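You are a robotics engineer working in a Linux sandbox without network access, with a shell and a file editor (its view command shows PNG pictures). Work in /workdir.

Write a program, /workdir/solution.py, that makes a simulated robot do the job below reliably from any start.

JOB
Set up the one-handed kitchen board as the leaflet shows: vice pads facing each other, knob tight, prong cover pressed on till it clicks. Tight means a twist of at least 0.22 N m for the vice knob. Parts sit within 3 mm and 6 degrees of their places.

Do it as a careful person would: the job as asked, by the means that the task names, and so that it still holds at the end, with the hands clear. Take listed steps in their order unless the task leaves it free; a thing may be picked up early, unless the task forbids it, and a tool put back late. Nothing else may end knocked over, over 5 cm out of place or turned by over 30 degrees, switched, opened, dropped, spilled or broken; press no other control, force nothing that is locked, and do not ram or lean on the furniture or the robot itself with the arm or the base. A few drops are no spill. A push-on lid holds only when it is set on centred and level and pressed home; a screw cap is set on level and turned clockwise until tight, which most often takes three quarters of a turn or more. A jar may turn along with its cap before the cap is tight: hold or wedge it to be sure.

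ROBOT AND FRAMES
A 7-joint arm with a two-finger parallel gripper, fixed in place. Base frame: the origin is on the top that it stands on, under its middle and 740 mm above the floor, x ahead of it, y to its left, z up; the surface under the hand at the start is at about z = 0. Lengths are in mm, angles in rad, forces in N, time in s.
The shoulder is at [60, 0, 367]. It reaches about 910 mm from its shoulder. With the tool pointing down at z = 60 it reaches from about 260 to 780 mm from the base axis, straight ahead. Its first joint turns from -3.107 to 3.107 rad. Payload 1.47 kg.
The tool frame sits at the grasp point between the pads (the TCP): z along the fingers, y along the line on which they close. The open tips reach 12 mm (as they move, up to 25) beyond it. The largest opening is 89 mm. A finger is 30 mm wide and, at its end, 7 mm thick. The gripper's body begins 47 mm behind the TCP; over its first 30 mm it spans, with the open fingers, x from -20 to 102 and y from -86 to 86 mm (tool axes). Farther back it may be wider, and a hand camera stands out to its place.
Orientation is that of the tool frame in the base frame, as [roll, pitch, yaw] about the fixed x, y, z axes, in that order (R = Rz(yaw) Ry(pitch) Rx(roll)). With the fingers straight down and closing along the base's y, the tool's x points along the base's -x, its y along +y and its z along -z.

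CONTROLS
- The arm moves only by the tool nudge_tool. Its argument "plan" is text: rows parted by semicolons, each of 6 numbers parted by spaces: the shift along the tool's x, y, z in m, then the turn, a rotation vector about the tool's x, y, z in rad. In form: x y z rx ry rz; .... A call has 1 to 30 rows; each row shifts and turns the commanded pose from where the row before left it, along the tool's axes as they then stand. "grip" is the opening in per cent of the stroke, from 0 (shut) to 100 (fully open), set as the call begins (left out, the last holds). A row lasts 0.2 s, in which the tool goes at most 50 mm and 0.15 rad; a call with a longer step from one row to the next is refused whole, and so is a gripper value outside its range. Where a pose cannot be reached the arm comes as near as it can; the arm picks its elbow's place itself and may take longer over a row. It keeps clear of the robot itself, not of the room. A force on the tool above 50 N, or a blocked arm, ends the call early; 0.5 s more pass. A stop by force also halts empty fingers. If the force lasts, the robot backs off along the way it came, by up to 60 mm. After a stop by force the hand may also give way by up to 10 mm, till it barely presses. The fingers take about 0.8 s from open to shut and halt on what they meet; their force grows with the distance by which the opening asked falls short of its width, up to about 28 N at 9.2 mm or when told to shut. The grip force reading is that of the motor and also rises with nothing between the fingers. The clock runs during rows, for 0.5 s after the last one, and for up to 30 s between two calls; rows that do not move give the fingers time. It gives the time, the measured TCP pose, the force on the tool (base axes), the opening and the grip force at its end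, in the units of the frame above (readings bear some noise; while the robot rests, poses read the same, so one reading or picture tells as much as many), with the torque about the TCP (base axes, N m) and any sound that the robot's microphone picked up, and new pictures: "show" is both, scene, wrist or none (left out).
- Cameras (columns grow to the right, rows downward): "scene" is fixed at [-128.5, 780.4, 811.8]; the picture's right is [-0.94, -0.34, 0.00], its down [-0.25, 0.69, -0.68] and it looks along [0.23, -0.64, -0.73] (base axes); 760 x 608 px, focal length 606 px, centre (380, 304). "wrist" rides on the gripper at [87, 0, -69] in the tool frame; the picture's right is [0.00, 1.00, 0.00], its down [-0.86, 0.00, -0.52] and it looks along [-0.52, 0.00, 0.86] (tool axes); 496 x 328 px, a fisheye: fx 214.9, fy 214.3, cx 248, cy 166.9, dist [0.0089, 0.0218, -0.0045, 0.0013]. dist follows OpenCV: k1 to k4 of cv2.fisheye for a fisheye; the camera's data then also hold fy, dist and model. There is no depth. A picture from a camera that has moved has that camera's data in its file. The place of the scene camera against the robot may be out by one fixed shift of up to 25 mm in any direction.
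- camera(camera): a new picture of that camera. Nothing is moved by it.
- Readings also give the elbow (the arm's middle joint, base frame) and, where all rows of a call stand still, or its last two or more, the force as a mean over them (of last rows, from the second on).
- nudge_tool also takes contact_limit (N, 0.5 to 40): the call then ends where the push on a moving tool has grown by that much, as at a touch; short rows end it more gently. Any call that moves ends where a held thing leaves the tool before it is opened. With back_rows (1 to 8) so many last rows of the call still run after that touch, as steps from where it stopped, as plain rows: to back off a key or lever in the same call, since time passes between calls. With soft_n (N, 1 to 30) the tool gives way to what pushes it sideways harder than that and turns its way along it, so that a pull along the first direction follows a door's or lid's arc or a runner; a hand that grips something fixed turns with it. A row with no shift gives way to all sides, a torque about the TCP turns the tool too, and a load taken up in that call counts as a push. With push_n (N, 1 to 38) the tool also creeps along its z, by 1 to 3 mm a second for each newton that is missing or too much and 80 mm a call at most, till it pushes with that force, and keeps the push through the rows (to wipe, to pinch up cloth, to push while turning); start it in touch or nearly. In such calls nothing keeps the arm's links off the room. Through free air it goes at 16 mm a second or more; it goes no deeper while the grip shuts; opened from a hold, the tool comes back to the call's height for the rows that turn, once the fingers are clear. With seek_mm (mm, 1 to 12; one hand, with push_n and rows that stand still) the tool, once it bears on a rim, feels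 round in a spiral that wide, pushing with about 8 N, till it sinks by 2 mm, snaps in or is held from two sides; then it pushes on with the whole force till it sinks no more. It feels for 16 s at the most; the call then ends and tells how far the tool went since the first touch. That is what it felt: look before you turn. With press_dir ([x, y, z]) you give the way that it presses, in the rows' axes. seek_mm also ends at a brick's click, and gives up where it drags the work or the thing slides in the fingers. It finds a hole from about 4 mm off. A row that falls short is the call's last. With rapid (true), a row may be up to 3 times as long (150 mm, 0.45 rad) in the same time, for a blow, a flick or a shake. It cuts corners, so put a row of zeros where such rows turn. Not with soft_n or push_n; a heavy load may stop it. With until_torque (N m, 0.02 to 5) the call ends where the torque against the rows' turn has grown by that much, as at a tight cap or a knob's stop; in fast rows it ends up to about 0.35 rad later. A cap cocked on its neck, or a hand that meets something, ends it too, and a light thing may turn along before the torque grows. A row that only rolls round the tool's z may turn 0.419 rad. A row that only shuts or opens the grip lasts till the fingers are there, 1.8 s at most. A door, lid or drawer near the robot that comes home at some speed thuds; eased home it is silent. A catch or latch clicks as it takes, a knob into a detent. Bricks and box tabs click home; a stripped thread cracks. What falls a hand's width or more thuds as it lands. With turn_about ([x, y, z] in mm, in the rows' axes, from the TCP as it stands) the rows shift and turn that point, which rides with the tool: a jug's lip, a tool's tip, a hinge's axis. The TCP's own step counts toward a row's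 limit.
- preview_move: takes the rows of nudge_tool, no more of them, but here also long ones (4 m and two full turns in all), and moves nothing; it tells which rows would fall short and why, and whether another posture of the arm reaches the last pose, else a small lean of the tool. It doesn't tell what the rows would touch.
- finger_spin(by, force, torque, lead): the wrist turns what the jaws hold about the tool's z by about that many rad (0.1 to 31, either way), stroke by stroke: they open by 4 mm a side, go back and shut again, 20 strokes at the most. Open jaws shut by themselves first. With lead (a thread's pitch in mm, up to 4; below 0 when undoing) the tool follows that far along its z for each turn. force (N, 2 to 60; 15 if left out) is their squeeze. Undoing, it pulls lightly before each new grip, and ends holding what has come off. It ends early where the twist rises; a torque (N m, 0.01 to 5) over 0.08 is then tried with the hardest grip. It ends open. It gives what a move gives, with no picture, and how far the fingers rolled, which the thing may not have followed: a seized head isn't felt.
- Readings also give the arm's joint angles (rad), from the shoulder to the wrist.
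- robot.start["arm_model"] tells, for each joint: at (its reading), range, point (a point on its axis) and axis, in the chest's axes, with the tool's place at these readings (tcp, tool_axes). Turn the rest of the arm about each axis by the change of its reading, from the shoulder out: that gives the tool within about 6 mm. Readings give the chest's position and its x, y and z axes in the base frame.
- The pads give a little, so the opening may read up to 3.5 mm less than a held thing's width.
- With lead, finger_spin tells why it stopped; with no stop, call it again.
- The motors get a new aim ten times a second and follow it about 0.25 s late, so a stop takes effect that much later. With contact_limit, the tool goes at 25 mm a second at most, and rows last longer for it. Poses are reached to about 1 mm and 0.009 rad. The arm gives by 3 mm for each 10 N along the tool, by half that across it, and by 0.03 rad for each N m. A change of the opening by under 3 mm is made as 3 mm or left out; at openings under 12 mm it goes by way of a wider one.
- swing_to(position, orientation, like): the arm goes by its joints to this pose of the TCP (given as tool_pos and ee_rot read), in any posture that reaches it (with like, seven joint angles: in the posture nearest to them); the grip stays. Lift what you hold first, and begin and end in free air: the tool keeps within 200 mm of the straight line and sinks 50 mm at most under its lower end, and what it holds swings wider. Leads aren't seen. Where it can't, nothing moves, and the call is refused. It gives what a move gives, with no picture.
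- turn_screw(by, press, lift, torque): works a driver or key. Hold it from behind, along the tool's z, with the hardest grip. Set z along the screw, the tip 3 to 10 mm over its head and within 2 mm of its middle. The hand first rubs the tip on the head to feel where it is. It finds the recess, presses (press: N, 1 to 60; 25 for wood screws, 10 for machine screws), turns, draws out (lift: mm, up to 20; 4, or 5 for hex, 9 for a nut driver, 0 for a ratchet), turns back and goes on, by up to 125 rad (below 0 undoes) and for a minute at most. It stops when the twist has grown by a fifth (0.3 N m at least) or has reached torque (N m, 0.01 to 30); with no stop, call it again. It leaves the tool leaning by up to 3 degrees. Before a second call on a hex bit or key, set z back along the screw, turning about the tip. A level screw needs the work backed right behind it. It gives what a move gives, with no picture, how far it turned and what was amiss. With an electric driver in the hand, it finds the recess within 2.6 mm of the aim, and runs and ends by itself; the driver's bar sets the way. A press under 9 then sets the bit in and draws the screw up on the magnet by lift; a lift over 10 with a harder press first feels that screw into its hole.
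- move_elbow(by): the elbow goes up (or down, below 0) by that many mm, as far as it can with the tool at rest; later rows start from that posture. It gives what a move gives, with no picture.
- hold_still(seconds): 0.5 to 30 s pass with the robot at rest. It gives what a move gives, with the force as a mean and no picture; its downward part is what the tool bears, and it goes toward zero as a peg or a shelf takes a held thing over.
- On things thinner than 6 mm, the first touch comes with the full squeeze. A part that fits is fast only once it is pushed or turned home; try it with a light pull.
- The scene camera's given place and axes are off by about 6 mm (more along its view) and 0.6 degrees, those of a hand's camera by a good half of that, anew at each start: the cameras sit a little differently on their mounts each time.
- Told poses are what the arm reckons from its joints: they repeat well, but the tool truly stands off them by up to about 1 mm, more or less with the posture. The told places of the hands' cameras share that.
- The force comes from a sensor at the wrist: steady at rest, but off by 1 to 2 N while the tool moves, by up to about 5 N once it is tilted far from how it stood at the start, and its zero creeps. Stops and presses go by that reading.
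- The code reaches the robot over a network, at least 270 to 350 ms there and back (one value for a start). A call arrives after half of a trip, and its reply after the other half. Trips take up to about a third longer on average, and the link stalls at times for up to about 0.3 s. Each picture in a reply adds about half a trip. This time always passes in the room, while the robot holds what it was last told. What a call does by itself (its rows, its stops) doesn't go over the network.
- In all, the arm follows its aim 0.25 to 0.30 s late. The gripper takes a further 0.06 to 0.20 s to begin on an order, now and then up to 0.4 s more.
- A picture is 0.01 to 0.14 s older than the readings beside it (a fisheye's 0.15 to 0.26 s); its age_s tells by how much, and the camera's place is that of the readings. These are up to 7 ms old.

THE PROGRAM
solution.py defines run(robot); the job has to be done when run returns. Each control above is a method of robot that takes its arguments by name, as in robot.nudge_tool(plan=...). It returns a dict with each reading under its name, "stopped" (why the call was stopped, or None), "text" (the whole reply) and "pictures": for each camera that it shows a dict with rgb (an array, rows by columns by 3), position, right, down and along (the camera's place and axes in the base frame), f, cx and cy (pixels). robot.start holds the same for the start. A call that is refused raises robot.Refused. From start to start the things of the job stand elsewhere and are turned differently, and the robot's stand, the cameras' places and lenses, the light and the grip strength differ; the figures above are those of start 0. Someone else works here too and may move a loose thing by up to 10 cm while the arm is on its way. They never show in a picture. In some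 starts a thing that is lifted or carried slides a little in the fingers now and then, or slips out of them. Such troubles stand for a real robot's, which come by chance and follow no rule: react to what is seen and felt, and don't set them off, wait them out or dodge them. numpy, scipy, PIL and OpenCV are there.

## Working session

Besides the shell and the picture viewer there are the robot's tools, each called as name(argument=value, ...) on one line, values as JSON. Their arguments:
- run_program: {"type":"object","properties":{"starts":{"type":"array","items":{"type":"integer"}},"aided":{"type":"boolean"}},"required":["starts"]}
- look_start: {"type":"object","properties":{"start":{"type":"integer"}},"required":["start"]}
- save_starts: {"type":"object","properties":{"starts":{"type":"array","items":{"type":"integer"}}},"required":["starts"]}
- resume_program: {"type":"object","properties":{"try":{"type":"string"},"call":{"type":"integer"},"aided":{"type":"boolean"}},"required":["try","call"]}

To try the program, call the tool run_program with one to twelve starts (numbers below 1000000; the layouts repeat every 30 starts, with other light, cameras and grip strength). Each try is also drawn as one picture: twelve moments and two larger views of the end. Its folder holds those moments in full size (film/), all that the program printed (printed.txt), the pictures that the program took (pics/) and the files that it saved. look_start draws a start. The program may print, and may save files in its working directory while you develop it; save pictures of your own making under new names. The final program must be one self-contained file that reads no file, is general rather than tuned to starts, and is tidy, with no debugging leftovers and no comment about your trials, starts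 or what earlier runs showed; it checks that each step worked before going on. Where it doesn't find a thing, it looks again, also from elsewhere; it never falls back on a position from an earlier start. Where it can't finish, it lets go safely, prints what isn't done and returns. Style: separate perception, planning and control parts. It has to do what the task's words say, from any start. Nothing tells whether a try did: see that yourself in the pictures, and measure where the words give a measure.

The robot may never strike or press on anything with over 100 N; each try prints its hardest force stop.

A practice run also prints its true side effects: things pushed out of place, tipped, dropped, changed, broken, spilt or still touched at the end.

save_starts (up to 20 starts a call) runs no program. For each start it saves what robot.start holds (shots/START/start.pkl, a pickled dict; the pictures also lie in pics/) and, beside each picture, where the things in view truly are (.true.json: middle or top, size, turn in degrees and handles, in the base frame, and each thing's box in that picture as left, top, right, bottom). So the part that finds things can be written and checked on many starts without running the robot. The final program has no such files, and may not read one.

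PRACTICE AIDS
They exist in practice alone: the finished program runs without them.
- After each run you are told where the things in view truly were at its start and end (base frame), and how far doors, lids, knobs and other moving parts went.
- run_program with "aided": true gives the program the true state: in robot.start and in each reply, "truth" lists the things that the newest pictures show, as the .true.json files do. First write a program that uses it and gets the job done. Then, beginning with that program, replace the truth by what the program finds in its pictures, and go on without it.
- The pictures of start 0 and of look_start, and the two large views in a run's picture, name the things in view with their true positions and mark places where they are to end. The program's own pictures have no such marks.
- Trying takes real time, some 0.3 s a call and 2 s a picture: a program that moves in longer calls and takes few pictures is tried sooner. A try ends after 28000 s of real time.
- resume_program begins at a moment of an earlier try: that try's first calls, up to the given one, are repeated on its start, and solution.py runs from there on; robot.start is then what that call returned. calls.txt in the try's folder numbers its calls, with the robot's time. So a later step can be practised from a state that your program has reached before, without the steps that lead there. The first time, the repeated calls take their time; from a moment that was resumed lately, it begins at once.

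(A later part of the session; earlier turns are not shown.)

```bash
cd /workdir; head -n 230 runs/020_start7/log0.txt | cut -c1-200
```

```text
  48    80  19 calibrated 8 0.9897775105231509 [290.226  40.038  27.3  ] [-5.247 -2.983 -0.723 -0.001  0.003 -0.002]
  48    80  19 admit parts block [265.  340.1  10. ] [-0.  0.  1.] q1.00 a0.92 p11558
  48    80  19 admit parts block [ 215.4 -245.1    9.9] [-0.  0.  1.] q0.95 a0.78 p6117
  48    80  19 admit long bread guard [135.9 461.5  21.6] [-0.  0.  1.] q1.00 a0.84 p1050
  48    80  19 admit short bread guard [ 49.9 292.3  20.8] [-0.  0.  1.] q0.96 a0.71 p987
  48    80  19 admit prong holder [184.1 575.7  13.5] [-0.  0.  1.] q0.77 a0.85 p885
  48    80  19 admit prong cover [366.9 459.5  18.2] [ 0. -0.  1.] q0.97 a0.80 p1529
  48    80  19 admit sliding vice jaw [ 446.1 -290.3   11.9] [ 0. -0.  1.] q0.92 a0.82 p3633
  48    80  19 admit fixed vice jaw [427.4 363.6   7.8] [ 0. -1.  0.] q0.95 a0.78 p2396
  48    80  19 admit jar peg [ 323.9 -396.7   31.7] [ 0. -0.  1.] q0.98 a0.74 p505
  48    80  19 admit jar peg [ 236.2 -395.4   31.7] [-0.  0.  1.] q0.99 a0.72 p550
  48    80  19 admit jar peg [ 140.7 -238.7   31.6] [-0. -0.  1.] q0.96 a0.73 p1113
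  48    80  19 admit vice knob [ 302.5 -211.4   18.3] [ 0. -0.  1.] q0.94 a0.66 p1694
  50   103  20 board 1.0 221 1.0 [-0.221 -0.162 -0.006  0.    -0.     0.   ]
  50   103  20 ==== step short bread guard
  59   118  23 admit short bread guard [ 49.7 292.5  20.7] [-0. -0.  1.] q0.98 a0.90 p6519
  59   118  23 plan True c1.6 w12 [ 55 297  44] tilt0 [252 195  58] tilt0 
  65   131  24    pre-grasp q1.00 a0.88 [ 0.087 -0.24  -0.037  0.    -0.    -0.   ]
  71   142  24    gripped 11.9 28.1 [-0.381  0.724 -0.138 -0.001  0.002  0.002] [0.33 0.03 0.09]
  72   143  25    in hand q0.96 [ 0.02  -0.03   0.036 -0.001  0.001  0.002]
  76   152  25 refused [ 1.295  0.119 -0.239  2.628 -1.585 -0.173  0.431] [ 1.45   0.214 -0.633  2.508 -2.443 -0.419  0.435]
  80   158  26    in hand q0.93 [0.006 0.115 0.034 0.    0.001 0.001]
  80   158  26 board 0.98 193 1.0 [ 0.592 -0.012 -0.083  0.     0.    -0.   ]
  86   167  27    in hand q0.93 [ 0.006  0.049  0.03   0.    -0.     0.   ]
  86   167  27 board 0.97 171 0.97 [-0.109  0.327  0.221  0.     0.    -0.001]
  90   172  27    lined up [ 0.428 -0.011 15.759 -0.006  0.001  0.001]
  91   177  27    cut: t: 176.8 tool_pos: [238.4, 195.1, 58.8] ee_rot: [3.138, 0.002, -3.138] ft_force: [-0.4, -0.7, 1.2] moment: [0.04, -0.04, -0.01] grip_width: 11.9 gripp [238.4 195.1  58.8] [-0.4 
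  91   177  27    touch [ 0.228 -0.011  0.259  0.005  0.001  0.001] [-0.7 -0.5  1.3] False
 100   190  29 board 0.97 313 1.0 [-0.214 -0.285  0.173  0.     0.     0.001]
 100   190  29 inspect short bread guard q0.95 a0.82 [-0.017  0.114  0.296 -0.012  0.003  0.004]
 100   190  29 ==== step long bread guard
 108   205  32 admit long bread guard [136.5 461.2  24.3] [ 0.   -0.02 -1.  ] q0.92 a0.81 p10061
 108   205  32 plan False c3.6 w12 [133 472  36] tilt45 [  83 -423   71] tilt45 
 114   237  33    pre-grasp q0.97 a0.52 [-0.225 -0.883 -0.058  0.    -0.    -0.004]
 120   250  33    gripped 11.9 28.1 [-0.02   0.461  0.651  0.003  0.004  0.001] [0.03 0.71 1.23]
 121   251  34    in hand q0.69 [-1.017  0.196  1.718  0.001  0.006  0.001]
 125   260  34 refused [-0.215  0.353 -0.154  1.873 -1.141  2.342 -0.243] [-0.756  0.953 -0.2    2.063 -1.405  2.23  -0.227]
 125   260  34 refused [-0.215  0.353 -0.154  1.873 -1.141  2.342 -0.243] [-0.485  0.653 -0.177  1.968 -1.273  2.286 -0.235]
 129   267  35    in hand q0.73 [ 0.019  0.123  0.018  0.001 -0.001  0.   ]
 130   273  35    cut: t: 273.4 tool_pos: [83.4, -421.1, 217.6] ee_rot: [0.002, 0.782, -2.751] ft_force: [-0.3, -0.3, -0.4] moment: [-0.01, 0.03, -0.04] grip_width: 11.9 gri [  83.4 -421.1  217.6] [-0
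 130   273  35 SETBACK something is in the way
 136   287  36    in hand q0.75 [ 0.023  0.065  0.003  0.    -0.001  0.   ]
 142   301  36    cut: t: 300.8 tool_pos: [84.1, 462.5, 71.7] ee_rot: [3.14, -0.786, -2.749] ft_force: [0.8, 0.0, 0.9] moment: [-0.02, 0.04, 0.0] grip_width: 11.9 gripper_fo [ 84.1 462.5  71.7] [0.8 0
 142   301  36    touch [ 0.229 -0.164 -1.974 -0.001 -0.    -0.001] [0.1 0.  1.1] False
 153   320  39 admit long bread guard [ 70.4 457.2  59.7] [ 1. -0. -0.] q0.86 a0.79 p7845
 153   320  39 plan True c5.6 w12 [ 97 468  68] tilt60 [196 134  65] tilt30 BARRED
 153   320  39 plan True c5.6 w12 [ 95 467  67] tilt60 [196 132  63] tilt30 BARRED
 153   320  39 plan True c5.6 w12 [ 95 467  75] tilt60 [196 140  63] tilt30 BARRED
 153   320  39 plan True c5.7 w12 [ 97 468  76] tilt60 [196 141  65] tilt30 BARRED
 153   320  39 plan True c5.7 w12 [ 98 468  56] tilt60 [196 121  65] tilt30 BARRED
 153   320  39 plan True c5.7 w12 [ 95 467  55] tilt60 [196 120  63] tilt30 BARRED
 153   320  39 plan True c5.8 w12 [ 95 467  83] tilt60 [196 149  63] tilt30 BARRED
 153   320  39 plan True c5.8 w12 [ 92 466  65] tilt60 [196 131  60] tilt30 BARRED
 153   320  39 SETBACK no way was found to take the long bread guard
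 161   351  42 admit long bread guard [ 70.5 457.2  59.7] [ 1. -0. -0.] q0.86 a0.77 p7197
 161   351  42 plan True c5.8 w12 [ 97 468  85] tilt60 [196 150  65] tilt30 BARRED
 161   351  42 plan True c5.8 w12 [ 92 466  65] tilt60 [196 131  68] tilt30 BARRED
 161   351  42 plan True c5.9 w12 [ 92 466  73] tilt60 [196 138  68] tilt30 BARRED
 161   351  42 plan True c5.9 w12 [ 92 466  73] tilt60 [196 138  60] tilt30 BARRED
 161   351  42 plan True c5.9 w12 [ 93 466  82] tilt60 [196 147  60] tilt30 BARRED
 161   351  42 plan True c6.0 w12 [ 93 466  53] tilt60 [196 118  60] tilt30 BARRED
 161   351  42 plan True c6.0 w12 [ 93 466  82] tilt60 [196 147  68] tilt30 BARRED
 161   351  42 plan True c6.0 w12 [ 95 467  96] tilt60 [196 161  63] tilt30 BARRED
 161   351  42 SETBACK no way was found to take the long bread guard
 171   384  45 admit long bread guard [ 70.5 457.3  59.7] [1. 0. 0.] q0.88 a0.83 p7587
 171   384  45 admit long bread guard [264.4 215.4  45.2] [-0.05 -0.15  0.99] q0.86 a0.65 p579
 180   402  48 admit long bread guard [ 69.8 458.9  60. ] [ 1. -0.  0.] q0.83 a0.83 p252
 191   427  51 admit long bread guard [ 70.4 457.3  59.6] [ 1. -0.  0.] q0.88 a0.81 p7036
 191   427  51 plan True c6.0 w12 [ 93 467  75] tilt45 [196 140  61] tilt45 BARRED
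 191   427  51 plan True c6.0 w12 [ 99 469  77] tilt60 [196 143  67] tilt30 BARRED
 191   427  51 plan True c6.1 w12 [ 89 465  63] tilt60 [196 128  64] tilt30 BARRED
 191   427  51 plan True c6.1 w12 [ 92 467  53] tilt60 [196 118  68] tilt30 BARRED
 191   427  51 plan True c6.1 w12 [ 99 469  57] tilt60 [196 122  67] tilt30 BARRED
 191   427  51 plan True c6.1 w12 [ 97 468  97] tilt60 [196 162  65] tilt30 BARRED
 191   427  51 plan True c6.1 w12 [ 95 468  67] tilt60 [196 132  71] tilt30 BARRED
 191   427  51 plan True c6.1 w12 [ 95 468  75] tilt60 [196 140  71] tilt30 BARRED
 191   427  51 SETBACK no way was found to take the long bread guard
 199   457  54 admit long bread guard [ 70.9 457.2  59.6] [1. 0. 0.] q0.86 a0.77 p6434
 199   457  54 plan True c6.2 w12 [ 94 466  84] tilt45 [196 149  61] tilt45 BARRED
 199   457  54 plan True c6.2 w12 [ 93 466  94] tilt60 [196 159  60] tilt30 BARRED
 199   457  54 plan True c6.2 w12 [ 96 467  67] tilt60 [196 132  63] tilt30 BARRED
 199   457  54 plan True c6.2 w12 [ 98 468  68] tilt60 [196 134  65] tilt30 BARRED
 199   457  54 plan True c6.2 w12 [ 96 467  38] tilt60 [196 103  63] tilt30 BARRED
 199   457  54 plan True c6.2 w12 [ 93 466  94] tilt60 [196 159  68] tilt30 BARRED
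 199   457  54 plan True c6.2 w12 [ 98 468  39] tilt60 [196 105  65] tilt30 BARRED
 199   457  54 plan True c6.2 w12 [ 95 467  75] tilt60 [196 140  63] tilt30 BARRED
 199   457  54 SETBACK no way was found to take the long bread guard
 208   490  57 admit long bread guard [ 70.4 457.4  59.7] [ 1.  0. -0.] q0.86 a0.80 p7058
 208   490  57 plan True c6.3 w12 [ 97 469  76] tilt60 [196 141  65] tilt30 BARRED
 208   490  57 plan True c6.3 w12 [ 89 465  50] tilt60 [196 116  64] tilt30 BARRED
 208   490  57 plan True c6.3 w12 [ 95 468 112] tilt60 [196 177  63] tilt30 BARRED
 208   490  57 plan True c6.3 w12 [ 95 468  83] tilt60 [196 149  71] tilt30 BARRED
 208   490  57 plan True c6.3 w12 [ 95 468  54] tilt60 [196 120  71] tilt30 BARRED
 208   490  57 plan True c6.3 w12 [ 99 470  86] tilt60 [196 151  67] tilt30 BARRED
 208   490  57 plan True c6.3 w12 [ 95 468  83] tilt60 [196 149  63] tilt30 BARRED
 208   490  57 plan True c6.3 w12 [ 90 466  71] tilt45 [196 137  58] tilt45 BARRED
 208   490  57 SETBACK no way was found to take the long bread guard
 216   522  60 admit long bread guard [ 70.7 457.3  59.8] [ 1.  0. -0.] q0.84 a0.73 p6937
 216   522  60 plan True c6.4 w12 [ 89 465  92] tilt60 [196 157  64] tilt30 BARRED
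 216   522  60 plan True c6.4 w12 [ 93 466  65] tilt60 [196 131  60] tilt30 BARRED
 216   522  60 plan True c6.4 w12 [ 93 466  37] tilt60 [196 102  60] tilt30 BARRED
 216   522  60 plan True c6.4 w12 [ 94 467  94] tilt45 [196 160  61] tilt45 BARRED
 216   522  60 plan True c6.4 w12 [ 93 466 110] tilt60 [196 176  60] tilt30 BARRED
 216   522  60 plan True c6.4 w12 [ 98 468  85] tilt60 [196 150  65] tilt30 BARRED
 216   522  60 plan True c6.4 w12 [ 96 468  77] tilt45 [196 142  63] tilt45 BARRED
 216   522  60 plan True c6.4 w12 [ 97 468  68] tilt60 [196 134  73] tilt30 BARRED
 216   522  60 SETBACK no way was found to take the long bread guard
 225   554  63 admit long bread guard [ 70.7 457.3  59.6] [ 1. -0. -0.] q0.88 a0.79 p7027
 225   554  63 plan True c6.5 w12 [ 92 466  73] tilt60 [196 138  60] tilt30 BARRED
 225   554  63 plan True c6.5 w12 [ 93 466 110] tilt60 [196 176  68] tilt30 BARRED
 225   554  63 plan True c6.5 w12 [ 93 467  81] tilt60 [196 147  60] tilt30 BARRED
 225   554  63 plan True c6.5 w12 [ 93 467  36] tilt60 [196 102  68] tilt30 BARRED
 225   554  63 plan True c6.5 w12 [ 92 466  73] tilt60 [196 138  68] tilt30 BARRED
 225   554  63 plan True c6.5 w12 [ 93 466  65] tilt60 [196 131  68] tilt30 BARRED
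 225   554  63 plan True c6.5 w12 [ 95 468  96] tilt60 [196 161  71] tilt30 BARRED
 225   554  63 plan True c6.5 w12 [ 97 468  76] tilt60 [196 141  73] tilt30 BARRED
 225   554  63 SETBACK no way was found to take the long bread guard
 233   584  66 admit long bread guard [ 70.7 457.2  59.6] [1. 0. 0.] q0.87 a0.75 p6961
 233   584  66 plan True c6.6 w12 [ 98 468 113] tilt60 [196 179  65] tilt30 BARRED
 233   584  66 plan True c6.6 w12 [ 95 467  96] tilt60 [196 161  63] tilt30 BARRED
 233   584  66 plan True c6.6 w12 [ 89 465 108] tilt60 [196 173  64] tilt30 BARRED
 233   584  66 plan True c6.6 w12 [ 96 467  87] tilt45 [196 152  63] tilt45 BARRED
 233   584  66 plan True c6.6 w12 [100 469  41] tilt60 [196 106  67] tilt30 BARRED
 233   584  66 plan True c6.6 w12 [ 93 466  81] tilt60 [196 147  68] tilt30 BARRED
 233   584  66 plan True c6.6 w12 [ 99 469  98] tilt60 [196 164  67] tilt30 BARRED
 233   584  66 plan True c6.6 w12 [ 98 468  56] tilt60 [196 121  73] tilt30 BARRED
 233   584  66 SETBACK no way was found to take the long bread guard
 233   584  66 ==== step prong holder
 243   618  69 admit prong holder [184.3 574.9  13.5] [ 0. -0.  1.] q0.78 a0.87 p6313
 243   618  69 plan True c2.7 w40 [184 575  40] tilt0 [345 135  55] tilt0 
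 247   627  70    pre-grasp q0.74 a0.82 [-0.009 -0.16  -0.025  0.     0.     0.   ]
 253   638  70    gripped 39.6 27.7 [-0.003 -0.218  0.587  0.002  0.001  0.005] [ 0.37 -0.37  0.13]
 254   639  71    in hand q0.29 [-0.018  0.092  0.005 -0.    -0.     0.   ]
 254   639  71 SETBACK the part sits badly in the fingers
 262   657  72    in hand q0.66 [-0.113  0.195 -0.05  -0.    -0.     0.   ]
 265   667  72    cut: t: 667.0 tool_pos: [72.7, -427.4, 40.1] ee_rot: [-3.141, 0.002, -2.096] ft_force: [0.8, -0.3, 0.3] moment: [0.03, 0.11, -0.01] grip_width: 39.6 grippe [  72.7 -427.4   40.1] [ 0
 265   667  72    touch [ 0.259  0.674 -0.076 -0.    -0.    -0.002] [0.3 0.  1. ] False
 278   690  75 forget jar peg [ 236. -395.   32.] q0.07 a-0.74 p1075
 278   690  75 admit prong holder [  72.7 -427.6   13.6] [-0.  0.  1.] q0.77 a0.85 p6311
 278   690  75 admit jar peg [ 215.7 -427.    11.1] [1. 0. 0.] q0.89 a0.91 p2273
 278   690  75 plan True c2.7 w40 [  73 -428   40] tilt0 [345 135  55] tilt0 
 284   704  76    pre-grasp q0.74 a0.82 [ 0.049  0.082 -0.048 -0.    -0.     0.   ]
 290   716  76    gripped 39.6 27.9 [-0.678 -0.234 -0.013  0.002 -0.003  0.008] [ 0.62 -0.31  0.01]
 291   717  77    in hand q0.37 [-1.206  0.124  1.819 -0.     0.009  0.   ]
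 291   717  77 SETBACK the part sits badly in the fingers
 294   723  78    in hand q0.67 [-1.076  0.135  1.516 -0.     0.031  0.   ]
 301   737  78    cut: t: 736.6 tool_pos: [73.0, -426.5, 40.3] ee_rot: [-3.138, 0.028, 0.787] ft_force: [0.6, -0.2, 0.3] moment: [0.01, 0.06, -0.01] grip_width: 39.6 gripper [  73.  -426.5   40.3] [ 0
 301   737  78    touch [-0.384  0.1   -0.712  0.002  0.003  0.002] [0.  0.  0.9] False
 312   755  81 admit prong holder [  73.1 -426.4   13.6] [ 0. -0.  1.] q0.80 a0.88 p6334
 312   755  81 plan True c2.7 w40 [  73 -426   40] tilt0 [345 135  55] tilt0 
 318   770  82    pre-grasp q0.69 a0.83 [-0.006  0.269 -0.043 -0.    -0.     0.   ]
 324   781  82    gripped 39.6 27.7 [-0.431  0.472 -0.252 -0.003 -0.003 -0.002] [ 0.73 -0.24 -0.09]
 325   782  83    in hand q0.26 [-0.015 -0.067  0.009 -0.     0.     0.   ]
 325   782  83 SETBACK the part sits badly in the fingers
 329   792  84    in hand q0.71 [-1.765  0.169  1.224 -0.     0.029  0.   ]
 331   795  85    in hand q0.70 [-0.012  0.029 -0.005 -0.    -0.     0.   ]
 337   808  85    cut: t: 808.4 tool_pos: [72.3, -430.8, 40.0] ee_rot: [3.138, 0.033, -1.569] ft_force: [0.6, -0.2, 0.4] moment: [0.07, 0.08, 0.0] grip_width: 39.6 gripper_f [  72.3 -430.8   40. ] [ 0
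 337   808  85    touch [-0.276 -0.555 -0.545  0.002  0.004  0.002] [-0.4  0.6  0.9] False
 350   831  88 admit prong holder [  72.2 -430.1   13.5] [ 0. -0.  1.] q0.74 a0.83 p6360
 350   831  88 plan True c2.7 w40 [  72 -430   40] tilt0 [345 135  55] tilt0 
 356   846  89    pre-grasp q0.95 a0.96 [ 0.236 -0.262 -0.05  -0.    -0.     0.   ]
 359   855  89    gripped 39.6 27.6 [ 0.526  0.388 -0.195 -0.002  0.005  0.005] [ 0.48 -0.57 -0.19]
 360   856  90    in hand q0.57 [-1.859  0.152  1.449 -0.     0.005  0.   ]
 363   864  90 refused [-0.454 -0.141 -0.403  2.737 -0.908  0.124  0.276] [ 0.375 -0.177 -0.696  2.904 -1.656 -0.299 -1.185]
 368   874  91    in hand q0.59 [ 0.069  0.088  0.083 -0.     0.     0.   ]
 368   874  91 board 1.0 164 1.0 [-0.125  0.176 -0.097 -0.     0.     0.001]
 374   883  92    in hand q0.27 [ 0.049  0.052  0.069 -0.     0.     0.   ]
 374   883  92 SETBACK the part sits badly in the fingers
 377   890  92 refused [ 0.367 -0.169 -0.616  2.433 -1.803 -0.435 -1.796] [-0.415  0.045 -0.365  2.394 -1.06  -0.018 -0.937]
 382   898  93    in hand q0.73 [ 0.071  0.073  0.092 -0.     0.     0.   ]
 388   911  93    cut: t: 910.8 tool_pos: [72.9, -430.1, 41.0] ee_rot: [-3.141, 0.002, -1.827] ft_force: [0.4, -0.4, 0.0] moment: [0.09, 0.04, 0.0] grip_width: 39.2 gripper_ [  72.9 -430.1   41. ] [ 0
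 388   911  93    touch [ 0.268 -0.458 -0.262 -0.001 -0.     0.006] [-0.2  0.2  0.8] False
 401   933  96 admit prong holder [  73.1 -429.8   13.5] [0. 0. 1.] q0.81 a0.86 p6374
 401   933  96 plan True c2.7 w40 [  73 -430   40] tilt0 [345 135  55] tilt0 
 407   948  97    pre-grasp q0.70 a0.81 [-0.133  0.155 -0.042 -0.    -0.     0.   ]
 413   960  97    gripped 39.2 27.2 [-0.038  0.437  0.697 -0.004  0.004  0.003] [ 0.23 -0.57 -0.09]
 414   961  98    in hand q0.29 [ 0.007  0.054  0.034 -0.     0.     0.   ]
 414   961  98 SETBACK the part sits badly in the fingers
 418   971  99    in hand q0.69 [-0.08   0.18  -0.014 -0.     0.     0.   ]
 421   980  99    cut: t: 980.4 tool_pos: [72.3, -428.7, 40.4] ee_rot: [-3.14, 0.003, -1.831] ft_force: [0.2, -0.5, 0.0] moment: [0.06, 0.01, 0.01] grip_width: 39.2 gripper_ [  72.3 -428.7   40.4] [ 0
 421   980  99    touch [-0.492 -0.174  0.08  -0.002 -0.001  0.002] [-0.2 -0.2  0.4] False
 434  1003 102 admit prong holder [  72.6 -428.5   13.7] [ 0. -0.  1.] q0.77 a0.88 p6290
 434  1003 102 plan True c2.7 w40 [  73 -428   40] tilt0 [345 135  55] tilt0 
 440  1018 103    pre-grasp q0.71 a0.82 [ 0.29   0.224 -0.069 -0.    -0.     0.   ]
 444  1028 103    gripped 39.6 28.1 [ 0.019 -0.032  0.308  0.003 -0.002 -0.007] [ 0.4  -0.5   0.08]
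 445  1028 104    in hand q0.29 [ 0.015 -0.029  0.062 -0.     0.    -0.   ]
 445  1028 104 SETBACK the part sits badly in the fingers
 448  1035 105    in hand q0.62 [-0.051  0.084  0.022 -0.     0.    -0.   ]
 454  1048 105    cut: t: 1047.7 tool_pos: [73.0, -427.5, 39.9] ee_rot: [-3.141, -0.004, 0.525] ft_force: [0.3, -0.4, 0.2] moment: [0.03, 0.04, -0.01] grip_width: 39.6 gripp [  73.  -427.5   39.9] [ 0
 454  1048 105    touch [ 0.074  0.196  0.131  0.001 -0.001  0.001] [0.1 0.  0.7] False
 465  1066 108 admit prong holder [  72.9 -427.6   13.6] [ 0. -0.  1.] q0.74 a0.87 p6269
 465  1066 108 plan True c2.7 w40 [  73 -428   40] tilt0 [345 135  55] tilt0 
 471  1080 109    pre-grasp q0.75 a0.82 [ 0.195  0.047 -0.061 -0.    -0.     0.   ]
 477  1092 109    gripped 39.6 28.2 [-0.385 -0.388  0.486  0.003 -0.006 -0.003] [ 0.24 -0.41  0.13]
 478  1093 110    in hand q0.40 [-1.763  0.109  1.514 -0.     0.013 -0.   ]
 478  1093 110 SETBACK the part sits badly in the fingers
 481  1098 111    in hand q0.72 [-1.596  0.178  1.657 -0.     0.02   0.   ]
 484  1105 112    in hand q0.68 [-0.027  0.129 -0.021 -0.    -0.     0.   ]
 493  1121 112    cut: t: 1120.7 tool_pos: [73.8, -429.7, 41.1] ee_rot: [3.136, 0.016, -1.569] ft_force: [0.1, -0.4, 0.1] moment: [0.06, 0.0, 0.0] grip_width: 39.6 gripper_f [  73.8 -429.7   41.1] [ 0
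 493  1121 112    touch [ 0.712 -0.292 -0.643  0.001  0.006  0.002] [-0.1 -0.2  0.6] False
 506  1144 115 admit prong holder [  73.7 -430.    13.6] [ 0. -0.  1.] q0.74 a0.83 p6345
 506  1144 115 plan True c2.7 w40 [  74 -430   40] tilt0 [345 135  55] tilt0 
 510  1154 116    pre-grasp q0.64 a0.77 [ 0.261  0.093 -0.057 -0.     0.     0.   ]
 516  1166 116    gripped 39.6 27.7 [-0.166  0.123 -0.105  0.005  0.002  0.   ] [ 0.31 -0.41  0.08]
 517  1167 117    in hand q0.32 [-1.017  0.148  1.606 -0.    -0.012 -0.   ]
 517  1167 117 SETBACK the part sits badly in the fingers
 521  1176 118    in hand q0.67 [-1.294  0.292  1.701 -0.     0.022  0.   ]
 523  1179 119    in hand q0.64 [-0.017  0.076 -0.007 -0.    -0.     0.   ]
 529  1193 119    cut: t: 1192.6 tool_pos: [73.5, -429.5, 40.4] ee_rot: [3.14, 0.021, -1.573] ft_force: [0.5, 0.3, 0.2] moment: [0.01, 0.06, -0.01] grip_width: 39.6 gripper_ [  73.5 -429.5   40.4] [0.
 529  1193 119    touch [ 0.354  0.111 -0.491 -0.003  0.002 -0.002] [0.3 0.8 0.5] False
 542  1215 122 admit prong holder [  73.2 -429.3   13.5] [ 0. -0.  1.] q0.74 a0.84 p6357
 542  1215 122 plan True c2.7 w40 [  73 -429   40] tilt0 [345 135  55] tilt0 
 548  1228 123    pre-grasp q0.69 a0.84 [ 0.005  0.081 -0.04  -0.    -0.     0.   ]
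 551  1237 123    gripped 39.6 28.1 [-0.163 -0.132 -0.102 -0.004 -0.004 -0.   ] [ 0.12  0.08 -0.14]
 552  1238 124    in hand q0.31 [ 0.02  -0.013  0.056 -0.     0.    -0.   ]
 552  1238 124 SETBACK the part sits badly in the fingers
 558  1252 125    in hand q0.75 [-1.454  0.125  1.436  0.     0.016 -0.   ]
 561  1258 126    in hand q0.66 [-0.034  0.098 -0.033 -0.    -0.     0.   ]
 567  1272 126    cut: t: 1271.5 tool_pos: [73.4, -430.3, 39.7] ee_rot: [-3.14, 0.012, -1.567] ft_force: [0.1, -0.1, 0.3] moment: [0.04, 0.01, -0.01] grip_width: 39.6 grippe [  73.4 -430.3   39.7] [ 0
 567  1272 126    touch [ 0.394 -0.567 -1.114 -0.004 -0.002  0.004] [ 0.1 -0.2  1.1] False
 569  1275 126 ==== step fixed vice jaw
 582  1300 129 admit fixed vice jaw [428.3 364.4   7.6] [ 0. -1. -0.] q0.96 a0.74 p11124
 582  1300 129 plan True c3.5 w76 [418 349  26] tilt45 [ 350 -125   62] tilt45 
 587  1317 130    pre-grasp q1.00 a0.95 [-0.006  0.044 -0.019  0.     0.     0.   ]
 590  1326 130    gripped 76.0 28.0 [-0.133 -0.07   0.282 -0.002  0.002 -0.002] [-0.58 -1.46 -1.4 ]
 591  1328 131    in hand q0.96 [ 0.33   0.038  0.339 -0.    -0.003 -0.   ]
 601  1344 132    in hand q0.92 [ 0.029  0.181  0.08   0.001 -0.001 -0.   ]
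 601  1344 132 board 0.88 174 0.92 [ 0.351  0.16  -0.11  -0.001 -0.    -0.003]
 603  1350 133    in hand q0.92 [-0.029  0.049  0.028  0.    -0.    -0.   ]
 603  1350 133 board 0.75 100 0.75 [-0.22   0.175 -0.07  -0.    -0.001 -0.001]
```

```bash
cd /workdir; sed -n '231,440p' runs/020_start7/log0.txt | cut -c1-170 | grep -v 'board [01]\.[0-9]* [0-9]* [01]' | head -n 150
```

```text
 607  1354 133    lined up [-0.373 -0.978 15.633  0.     0.    -0.003]
 608  1360 133    cut: t: 1359.6 tool_pos: [350.0, -124.8, 62.7] ee_rot: [3.14, 0.785, -1.567] ft_force: [-0.1, -1.6, -1.1] moment: [0.37, -0.02, 0.0] grip_width: 76.0 gr
 608  1360 133    touch [-0.173  0.322  0.133  0.005  0.001  0.007] [-0.2  0.3  1.3] False
 613  1368 135 inspect fixed vice jaw q0.96 a0.77 [-0.128 -0.158  0.364  0.013 -0.002  0.003]
 613  1368 135 ==== step sliding vice jaw
 623  1384 138 admit sliding vice jaw [ 445.1 -289.7   11.7] [0. 0. 1.] q0.92 a0.80 p18367
 623  1384 138 plan True c1.8 w34 [ 442 -283   27] tilt0 [350 -16  55] tilt0 
 629  1402 139    pre-grasp q0.98 a0.81 [ 0.224 -0.314 -0.133  0.     0.    -0.   ]
 635  1416 139    gripped 33.8 27.6 [ 0.114 -0.033  0.649  0.001 -0.001 -0.006] [ 0.29 -0.45 -0.31]
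 636  1417 140    in hand q0.88 [ 0.291 -0.028  0.304 -0.    -0.001  0.001]
 641  1426 141    in hand q0.85 [ 0.046 -0.027  0.179 -0.    -0.001  0.001]
 647  1434 142    in hand q0.86 [ 0.602 -0.083 -3.879 -0.    -0.085  0.001]
 648  1436 142 SETBACK the part cannot be fitted as it is held
 648  1436 142    free_hand: the part cannot be laid down as it is held
 648  1436 142    free_hand: the part cannot be laid down as it is held
 654  1456 142    cut: t: 1455.9 tool_pos: [508.4, 385.0, 28.3] ee_rot: [3.14, 0.0, 1.18] ft_force: [0.3, -0.3, -0.1] moment: [0.06, 0.05, 0.0] grip_width: 33.8 gripper_f
 666  1479 145 admit sliding vice jaw [505.9 378.4  12. ] [-0.  0.  1.] q0.96 a0.81 p18283
 666  1479 145 plan True c1.8 w34 [509 385  28] tilt0 [350 -16  55] tilt0 
 672  1497 146    pre-grasp q0.91 a0.78 [ 0.001  0.002 -0.109 -0.    -0.    -0.001]
 678  1510 146    gripped 33.8 28.2 [ 0.341 -0.544 -0.22  -0.011 -0.001  0.006] [ 0.45 -0.43 -0.04]
 679  1511 147    in hand q0.85 [ 0.213  0.102  0.215 -0.001 -0.002  0.002]
 685  1522 148    in hand q0.85 [-0.251  0.029  3.064  0.    -0.053 -0.001]
 688  1526 149    in hand q0.89 [-0.01  -0.015  0.     0.    -0.    -0.   ]
 694  1534 150    in hand q0.85 [ 0.012  0.01  -0.013 -0.     0.    -0.   ]
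 698  1538 150    lined up [-0.203 -0.108 25.812  0.003  0.001  0.004]
 700  1546 150    cut: t: 1546.5 tool_pos: [350.2, -14.1, 57.3] ee_rot: [-3.14, -0.061, -1.567] ft_force: [0.0, -0.2, -0.8] moment: [0.05, -0.02, -0.01] grip_width: 33.8 
 700  1546 150    touch [ 0.397  1.292 -0.488  0.005  0.001  0.004] [-0.5  0.5  0.2] False
 706  1556 152 inspect sliding vice jaw q0.92 a0.71 [-0.989  0.253  0.171  0.001  0.     0.004]
 706  1556 152 ==== step vice knob
 716  1573 155 admit vice knob [ 302.3 -211.8   18. ] [ 0. -0.  1.] q0.93 a0.62 p4513
 716  1573 155 plan True c2.0 w35 [ 302 -212   37] tilt0 [350  20  77] tilt0 
 721  1584 156    pre-grasp q0.89 a0.68 [ 0.033 -0.012 -0.03  -0.     0.    -0.   ]
 727  1596 156    gripped 36.0 28.0 [ 0.383 -0.337  1.024 -0.    -0.001  0.001] [-0.25 -0.45  1.36]
 728  1597 157    in hand q0.67 [-0.671  0.142  1.23   0.     0.003 -0.   ]
 733  1609 158    in hand q0.68 [-0.011  0.069 -0.005  0.    -0.    -0.   ]
 740  1618 159    in hand q0.63 [-0.014 -0.014 -0.005  0.     0.    -0.   ]
 744  1623 159    lined up [-0.241  0.293 14.167  0.001 -0.001 -0.004]
 745  1625 159    cut: t: 1625.1 tool_pos: [349.7, 19.6, 85.2] ee_rot: [-3.141, 0.005, -2.621] ft_force: [0.2, -0.6, -0.9] moment: [0.09, 0.02, -0.01] grip_width: 36.0 gr
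 745  1625 159    touch [ 0.459 -0.207  7.167  0.001 -0.001 -0.004] [ 0.1 -0.1  0.1] False
 745  1625 159    rolls -0.0 5.300000000000001 [ 1.688 -0.483 -1.888  2.777 -1.189  0.492 -2.759]
 747  1638 159    stroke 4.7 -0.01 [ 0.9 -2.1 -9.5] [-0.3  0.2 -0.3] 6.9
 754  1659 159    stroke 9.3 0.01 [ 1.5  0.1 -2.8] [-0.2 -0.3 -1.8] 5.4
 763  1682 159    stroke 14.0 -0.04 [ 1.3 -2.7 -3.4] [-0.8 -0.6 -2.1] 5.1
 772  1704 159    stroke 18.6 0.01 [ 1.6 -0.4 -1.9] [-0.9 -0.4 -3.8] 3.4
 781  1727 159    stroke 23.3 0.0 [ 1.6 -0.5 -3.1] [-0.8 -0.8 -4.6] 2.6
 790  1750 159    stroke 28.0 0.03 [ 1.9 -0.3 -2.6] [ 0.1  0.2 -5.4] 1.8
 799  1773 159    stroke 32.7 0.02 [ 0.6 -2.9 -2.7] [ 0.1 -0.1 -6.6] 0.6
 805  1786 159    cut: t: 1786.4 tool_pos: [350.1, 19.5, 78.5] ee_rot: [3.141, -0.002, 1.735] ft_force: [-2.2, -1.7, 1.4] moment: [0.2, -0.45, -0.25] grip_width: 35.6 gri
 805  1786 159    stroke 34.6 -0.2 [-2.2 -1.7  1.4] [ 0.4 -0.1 -6.7] 0.5
 812  1797 161 inspect vice knob q0.76 a0.59 [ 0.132  0.061 -0.249  0.017 -0.013  0.   ]
 812  1797 161 ==== step jar peg
 823  1816 164 admit jar peg [ 216.1 -427.1   10.7] [ 1.  0. -0.] q0.87 a0.83 p3832
 823  1816 164 plan True c4.0 w22 [ 206 -440   28] tilt60 [218 -15  62] tilt30 
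 831  1831 165    pre-grasp q0.89 a0.94 [ 0.114  0.223 -0.011 -0.     0.     0.002]
 837  1844 165    gripped 20.2 28.2 [ 0.127 -0.15  -0.138  0.005  0.004 -0.002] [-0.87 -2.22 -1.81]
 838  1845 166    in hand q0.49 [-1.63  -0.088  1.93   0.    -0.085 -0.   ]
 839  1848 166 SETBACK the arm cannot go down there
 844  1856 167    in hand q0.69 [ 0.097 -0.007  0.106 -0.     0.     0.   ]
 848  1868 167    cut: t: 1867.5 tool_pos: [494.6, -345.2, 50.8] ee_rot: [3.14, 0.438, -0.787] ft_force: [-0.1, -0.9, -0.8] moment: [0.22, 0.06, -0.06] grip_width: 20.2 g
 848  1868 167    touch [ 0.936 -0.918 -0.326 -0.     0.002 -0.001] [0.2 0.3 0.7] False
 859  1887 170 admit jar peg [ 324.2 -396.4   31.2] [ 0. -0.  1.] q0.99 a0.84 p3261
 859  1887 170 plan True c2.0 w22 [ 325 -397   47] tilt30 [204  -6  61] tilt30 
 864  1898 171    pre-grasp q1.00 a0.78 [-0.139  0.138 -0.069  0.    -0.     0.   ]
 870  1910 171    gripped 20.2 27.7 [ 0.201  0.291  0.58  -0.005 -0.004  0.   ] [ 0.04 -1.59 -1.23]
 871  1911 172    in hand q0.55 [-1.135 -0.037  0.309  0.    -0.108 -0.   ]
 876  1920 173    in hand q0.66 [-0.006  0.122 -0.015 -0.    -0.     0.   ]
 882  1930 174    in hand q0.61 [-0.049  0.082 -0.044 -0.    -0.     0.   ]
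 886  1934 174    lined up [ 0.825 -0.273 16.975 -0.001 -0.002  0.003]
 887  1937 174    cut: t: 1936.6 tool_pos: [204.4, -6.6, 75.4] ee_rot: [3.141, 0.405, -1.052] ft_force: [-0.5, -1.9, 2.7] moment: [0.29, -0.01, -0.06] grip_width: 20.2 gr
 887  1937 174    touch [ 1.325 -0.173 13.575 -0.002 -0.     0.004] [-0.2 -0.6  4.2] False
 894  1944 175    in hand q0.71 [ 1.222  0.126 -0.698 -0.    -0.213  0.   ]
 897  1951 175 refused [-0.461 -0.291  0.185  2.951  0.956  0.204 -0.614] [-0.82  -0.118  0.725  2.913  1.565 -0.166 -1.283]
 899  1954 175 refused [-0.792 -0.126  0.698  2.943  1.436 -0.169 -1.15 ] [-1.149  0.057  1.23   2.875  2.154 -0.538 -1.938]
 899  1954 175 refused [-0.792 -0.126  0.698  2.943  1.436 -0.169 -1.15 ] [-0.971 -0.034  0.964  2.909  1.795 -0.353 -1.544]
 900  1955 175 refused [-0.792 -0.077  0.742  2.937  1.569 -0.269 -1.304] [-0.971 -0.034  0.964  2.909  1.795 -0.353 -1.544]
 901  1957 175 refused [-0.756 -0.028  0.752  2.911  1.782 -0.365 -1.527] [-1.149  0.057  1.23   2.875  2.154 -0.538 -1.938]
 901  1957 175 refused [-0.756 -0.028  0.752  2.911  1.782 -0.365 -1.527] [-0.953  0.015  0.991  2.893  1.968 -0.451 -1.732]
 902  1960 175    HEARD heard: thud hardest press of base, trunk or arm so far: 56 N stops so far: 1 sto
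 902  1960 175    cut: t: 1959.5 tool_pos: [256.2, -152.4, 143.5] ee_rot: [2.77, -0.156, -0.216] ft_force: [-0.4, 0.0, 0.0] moment: [0.0, -0.06, 0.0] grip_width: 0.0 grip
 902  1960 175 refused [-0.728  0.012  0.759  2.887  1.984 -0.447 -1.759] [-1.149  0.057  1.23   2.875  2.154 -0.538 -1.938]
 903  1961 175 LOST jar peg 0.0 [ 228.2 -134.7  144.1]
 903  1961 175 SETBACK the part slipped out
 916  1984 178 admit jar peg [ 483.9 -335.    31.5] [-0. -0.  1.] q0.98 a0.83 p3204
 916  1984 178 plan True c2.0 w22 [ 485 -336   47] tilt30 [204  -6  61] tilt30 
 921  1995 179    pre-grasp q0.89 a0.76 [-0.046 -0.104 -0.136  0.     0.     0.   ]
 927  2006 179    gripped 20.2 27.6 [ 0.319 -0.432 -0.273  0.008 -0.003 -0.001] [ 0.08 -1.32 -1.27]
 928  2007 180    in hand q0.37 [-0.076 -0.113 -0.075  0.    -0.    -0.   ]
 928  2007 180 SETBACK the part sits badly in the fingers
 931  2014 181    in hand q0.61 [ 0.202  0.082  3.3    0.    -0.14  -0.   ]
 933  2017 182    in hand q0.61 [ 0.002  0.052  0.009  0.    -0.    -0.   ]
 940  2031 182    cut: t: 2031.4 tool_pos: [335.6, -428.3, 49.9] ee_rot: [-3.136, 0.388, -0.791] ft_force: [-0.2, -1.2, -0.3] moment: [0.24, 0.01, -0.06] grip_width: 20.2
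 940  2031 182    touch [ 0.533 -0.026 -0.56   0.005 -0.003 -0.008] [0.  0.3 0.9] False
 950  2049 185 admit jar peg [ 311.9 -402.5   10.6] [ 1. -0. -0.] q0.72 a0.82 p3289
 950  2049 185 admit jar peg [ 232.5 -149.3   10.9] [ 1. -0. -0.] q0.77 a0.61 p377
 959  2066 188 admit jar peg [ 311.8 -402.6   10.7] [ 1. -0. -0.] q0.88 a0.86 p3842
 959  2066 188 plan True c4.3 w22 [ 298 -388   31] tilt45 [213 -24  65] tilt45 
 966  2079 189    pre-grasp q0.90 a0.91 [ 0.023 -0.201 -0.01  -0.    -0.    -0.002]
 972  2091 189    gripped 20.2 28.2 [ 0.369 -0.291 -0.021  0.     0.002  0.003] [-0.76  0.11  0.13]
 973  2092 190    in hand q0.57 [-1.891  0.155  1.204 -0.    -0.202  0.   ]
 977  2101 190 refused [-0.243  0.286  0.665  2.976  1.175 -0.824 -1.702] [ 0.038  0.313  1.021  3.     1.792 -0.882 -2.384]
 977  2101 190 refused [-0.243  0.286  0.665  2.976  1.175 -0.824 -1.702] [-0.102  0.299  0.843  2.988  1.484 -0.853 -2.043]
 978  2102 190 refused [-0.141  0.279  0.726  2.983  1.332 -0.819 -1.869] [-0.102  0.299  0.843  2.988  1.484 -0.853 -2.043]
 979  2104 190 refused [ 0.087  0.262  0.674  2.99   1.494 -0.801 -2.025] [ 0.038  0.313  1.021  3.     1.792 -0.882 -2.384]
 979  2104 190 refused [ 0.087  0.262  0.674  2.99   1.494 -0.801 -2.025] [ 0.063  0.287  0.848  2.995  1.643 -0.842 -2.205]
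 980  2107 190 refused [ 0.332  0.222  0.604  2.998  1.676 -0.747 -2.213] [ 0.038  0.313  1.021  3.     1.792 -0.882 -2.384]
 981  2109 190 refused [ 0.436  0.211  0.651  2.978  1.88  -0.75  -2.457] [ 0.211  0.411  1.177  3.02   2.104 -0.855 -2.727]
 981  2109 190 refused [ 0.436  0.211  0.651  2.978  1.88  -0.75  -2.457] [ 0.324  0.311  0.914  2.999  1.992 -0.803 -2.592]
 981  2109 190 refused [ 0.436  0.211  0.651  2.978  1.88  -0.75  -2.457] [ 0.38   0.261  0.782  2.989  1.936 -0.776 -2.525]
 982  2111 190 refused [ 0.464  0.232  0.705  2.993  1.951 -0.745 -2.534] [ 0.324  0.311  0.914  2.999  1.992 -0.803 -2.592]
 983  2113 190 refused [ 0.599  0.253  0.651  2.979  2.065 -0.724 -2.665] [ 0.211  0.411  1.177  3.02   2.104 -0.855 -2.727]
 983  2113 190 refused [ 0.599  0.253  0.651  2.979  2.065 -0.724 -2.665] [ 0.405  0.332  0.914  3.     2.084 -0.79  -2.696]
 984  2115 190 refused [ 0.681  0.267  0.651  2.981  2.159 -0.709 -2.78 ] [ 0.211  0.411  1.177  3.02   2.104 -0.855 -2.727]
 984  2115 190 SETBACK the arm did not get where it was sent
 986  2120 190 refused [ 0.449 -0.29   0.461  2.138  1.749 -0.293 -2.265] [ 0.212 -0.586  0.466  1.723  1.566 -0.055 -1.999]
 995  2135 191    in hand q0.66 [ 0.805  0.181  3.106 -0.    -0.045  0.   ]
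 997  2138 192    in hand q0.75 [ 0.007  0.109 -0.001 -0.    -0.     0.   ]
1003  2151 192    cut: t: 2151.2 tool_pos: [344.3, -443.5, 57.7] ee_rot: [-3.14, 0.539, -1.051] ft_force: [-0.8, -1.1, -0.8] moment: [0.26, -0.05, -0.1] grip_width: 20.2 
1003  2151 192    touch [ 0.366 -0.181 -1.257 -0.    -0.001 -0.005] [-0.2  0.1  0.8] False
1014  2171 195 admit jar peg [ 322.  -402.5   10.8] [ 1. -0. -0.] q0.88 a0.83 p3375
1023  2188 198 admit jar peg [ 321.9 -402.6   10.6] [ 1. -0. -0.] q0.88 a0.84 p3845
1023  2188 198 plan True c4.3 w22 [ 313 -385   31] tilt45 [213 -24  65] tilt45 
1029  2200 199    pre-grasp q0.88 a0.93 [ 0.147 -0.105 -0.004  0.     0.     0.001]
1035  2212 199    gripped 20.2 27.4 [-0.033  0.061  0.019 -0.006  0.004  0.003] [-0.78  0.56  0.05]
1036  2214 200    in hand q0.48 [-3.539  0.216  4.522 -0.    -0.02   0.   ]
1040  2223 200 refused [ 0.41   0.503  0.771  2.908  1.852 -1.021 -2.225] [ 0.596  0.627  0.886  2.912  2.101 -1.007 -2.556]
1041  2224 200 refused [ 0.499  0.567  0.831  2.908  1.979 -1.018 -2.395] [ 0.596  0.627  0.886  2.912  2.101 -1.007 -2.556]
1042  2226 200 refused [ 0.543  0.602  0.866  2.913  2.035 -1.018 -2.468] [ 0.596  0.627  0.886  2.912  2.101 -1.007 -2.556]
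1042  2226 200 SETBACK the arm did not get where it was sent
1052  2248 201    in hand q0.58 [ 0.071  0.186  1.608 -0.    -0.184  0.   ]
1056  2253 202    in hand q0.61 [ 0.014 -0.029  0.013 -0.    -0.     0.   ]
1062  2266 202    cut: t: 2266.2 tool_pos: [346.7, -447.6, 57.4] ee_rot: [3.14, 0.58, -1.043] ft_force: [-0.9, -0.8, -1.0] moment: [0.24, -0.05, -0.1] grip_width: 20.2 gr
1062  2266 202    touch [ 0.774 -0.695 -1.83   0.001  0.003  0.005] [-0.1  0.3  1.1] False
1073  2285 205 admit jar peg [ 339.7 -436.    31.4] [-0. -0.  1.] q0.99 a0.83 p3255
1073  2285 205 plan True c2.1 w22 [ 340 -437   47] tilt30 [204  -6  61] tilt30 
1078  2296 206    pre-grasp q1.00 a0.78 [ 0.211 -0.045 -0.136  0.     0.     0.   ]
1084  2308 206    gripped 20.2 27.8 [ 0.289 -0.573  0.584  0.002 -0.011  0.001] [-0.37 -1.06 -1.8 ]
1085  2308 207    in hand q0.53 [-1.504 -0.025  0.309  0.    -0.1   -0.   ]
1090  2319 208    in hand q0.66 [ 0.014  0.087  0.    -0.    -0.     0.   ]
1096  2328 209    in hand q0.69 [ 2.984  0.125 -2.23  -0.    -0.331  0.   ]
1099  2335 209 refused [ 0.442 -0.429 -0.419  3.009  1.419  0.162 -1.229] [ 1.321 -0.426 -1.044  2.95   2.139 -0.438 -2.456]
1102  2340 209    preview: would fall short: row 1 (row 1: the arm would meet the robot's body; short by 10.0 mm and 0.0 rad; another posture of the arm reaches the last 
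1102  2340 209 SETBACK the arm cannot go down there
1104  2344 209 refused [ 0.689 -0.176 -0.815  2.803  1.463 -0.155 -1.646] [-0.123  0.141 -0.416  2.38   0.806  0.257 -0.753]
1108  2351 210    in hand q0.69 [-0.649  0.074  1.086 -0.     0.052  0.   ]
1110  2353 211    in hand q0.80 [ 0.002  0.094  0.    -0.     0.     0.   ]
1116  2366 211    cut: t: 2366.5 tool_pos: [331.8, -423.2, 46.1] ee_rot: [3.14, 0.138, -1.049] ft_force: [-0.6, -0.4, -0.9] moment: [0.09, -0.1, -0.03] grip_width: 20.2 g
1116  2366 211    touch [-0.235 -0.057 -1.19  -0.002  0.001 -0.002] [-0.2 -0.2  0.7] False
1126  2384 214 admit jar peg [ 320.4 -402.9   10.7] [ 1. -0. -0.] q0.87 a0.84 p3359
1135  2401 217 admit jar peg [ 320.4 -402.6   10.6] [ 1. -0.  0.] q0.90 a0.84 p3861
1135  2401 217 plan True c4.3 w22 [ 311 -385   31] tilt45 [213 -24  65] tilt45 
```

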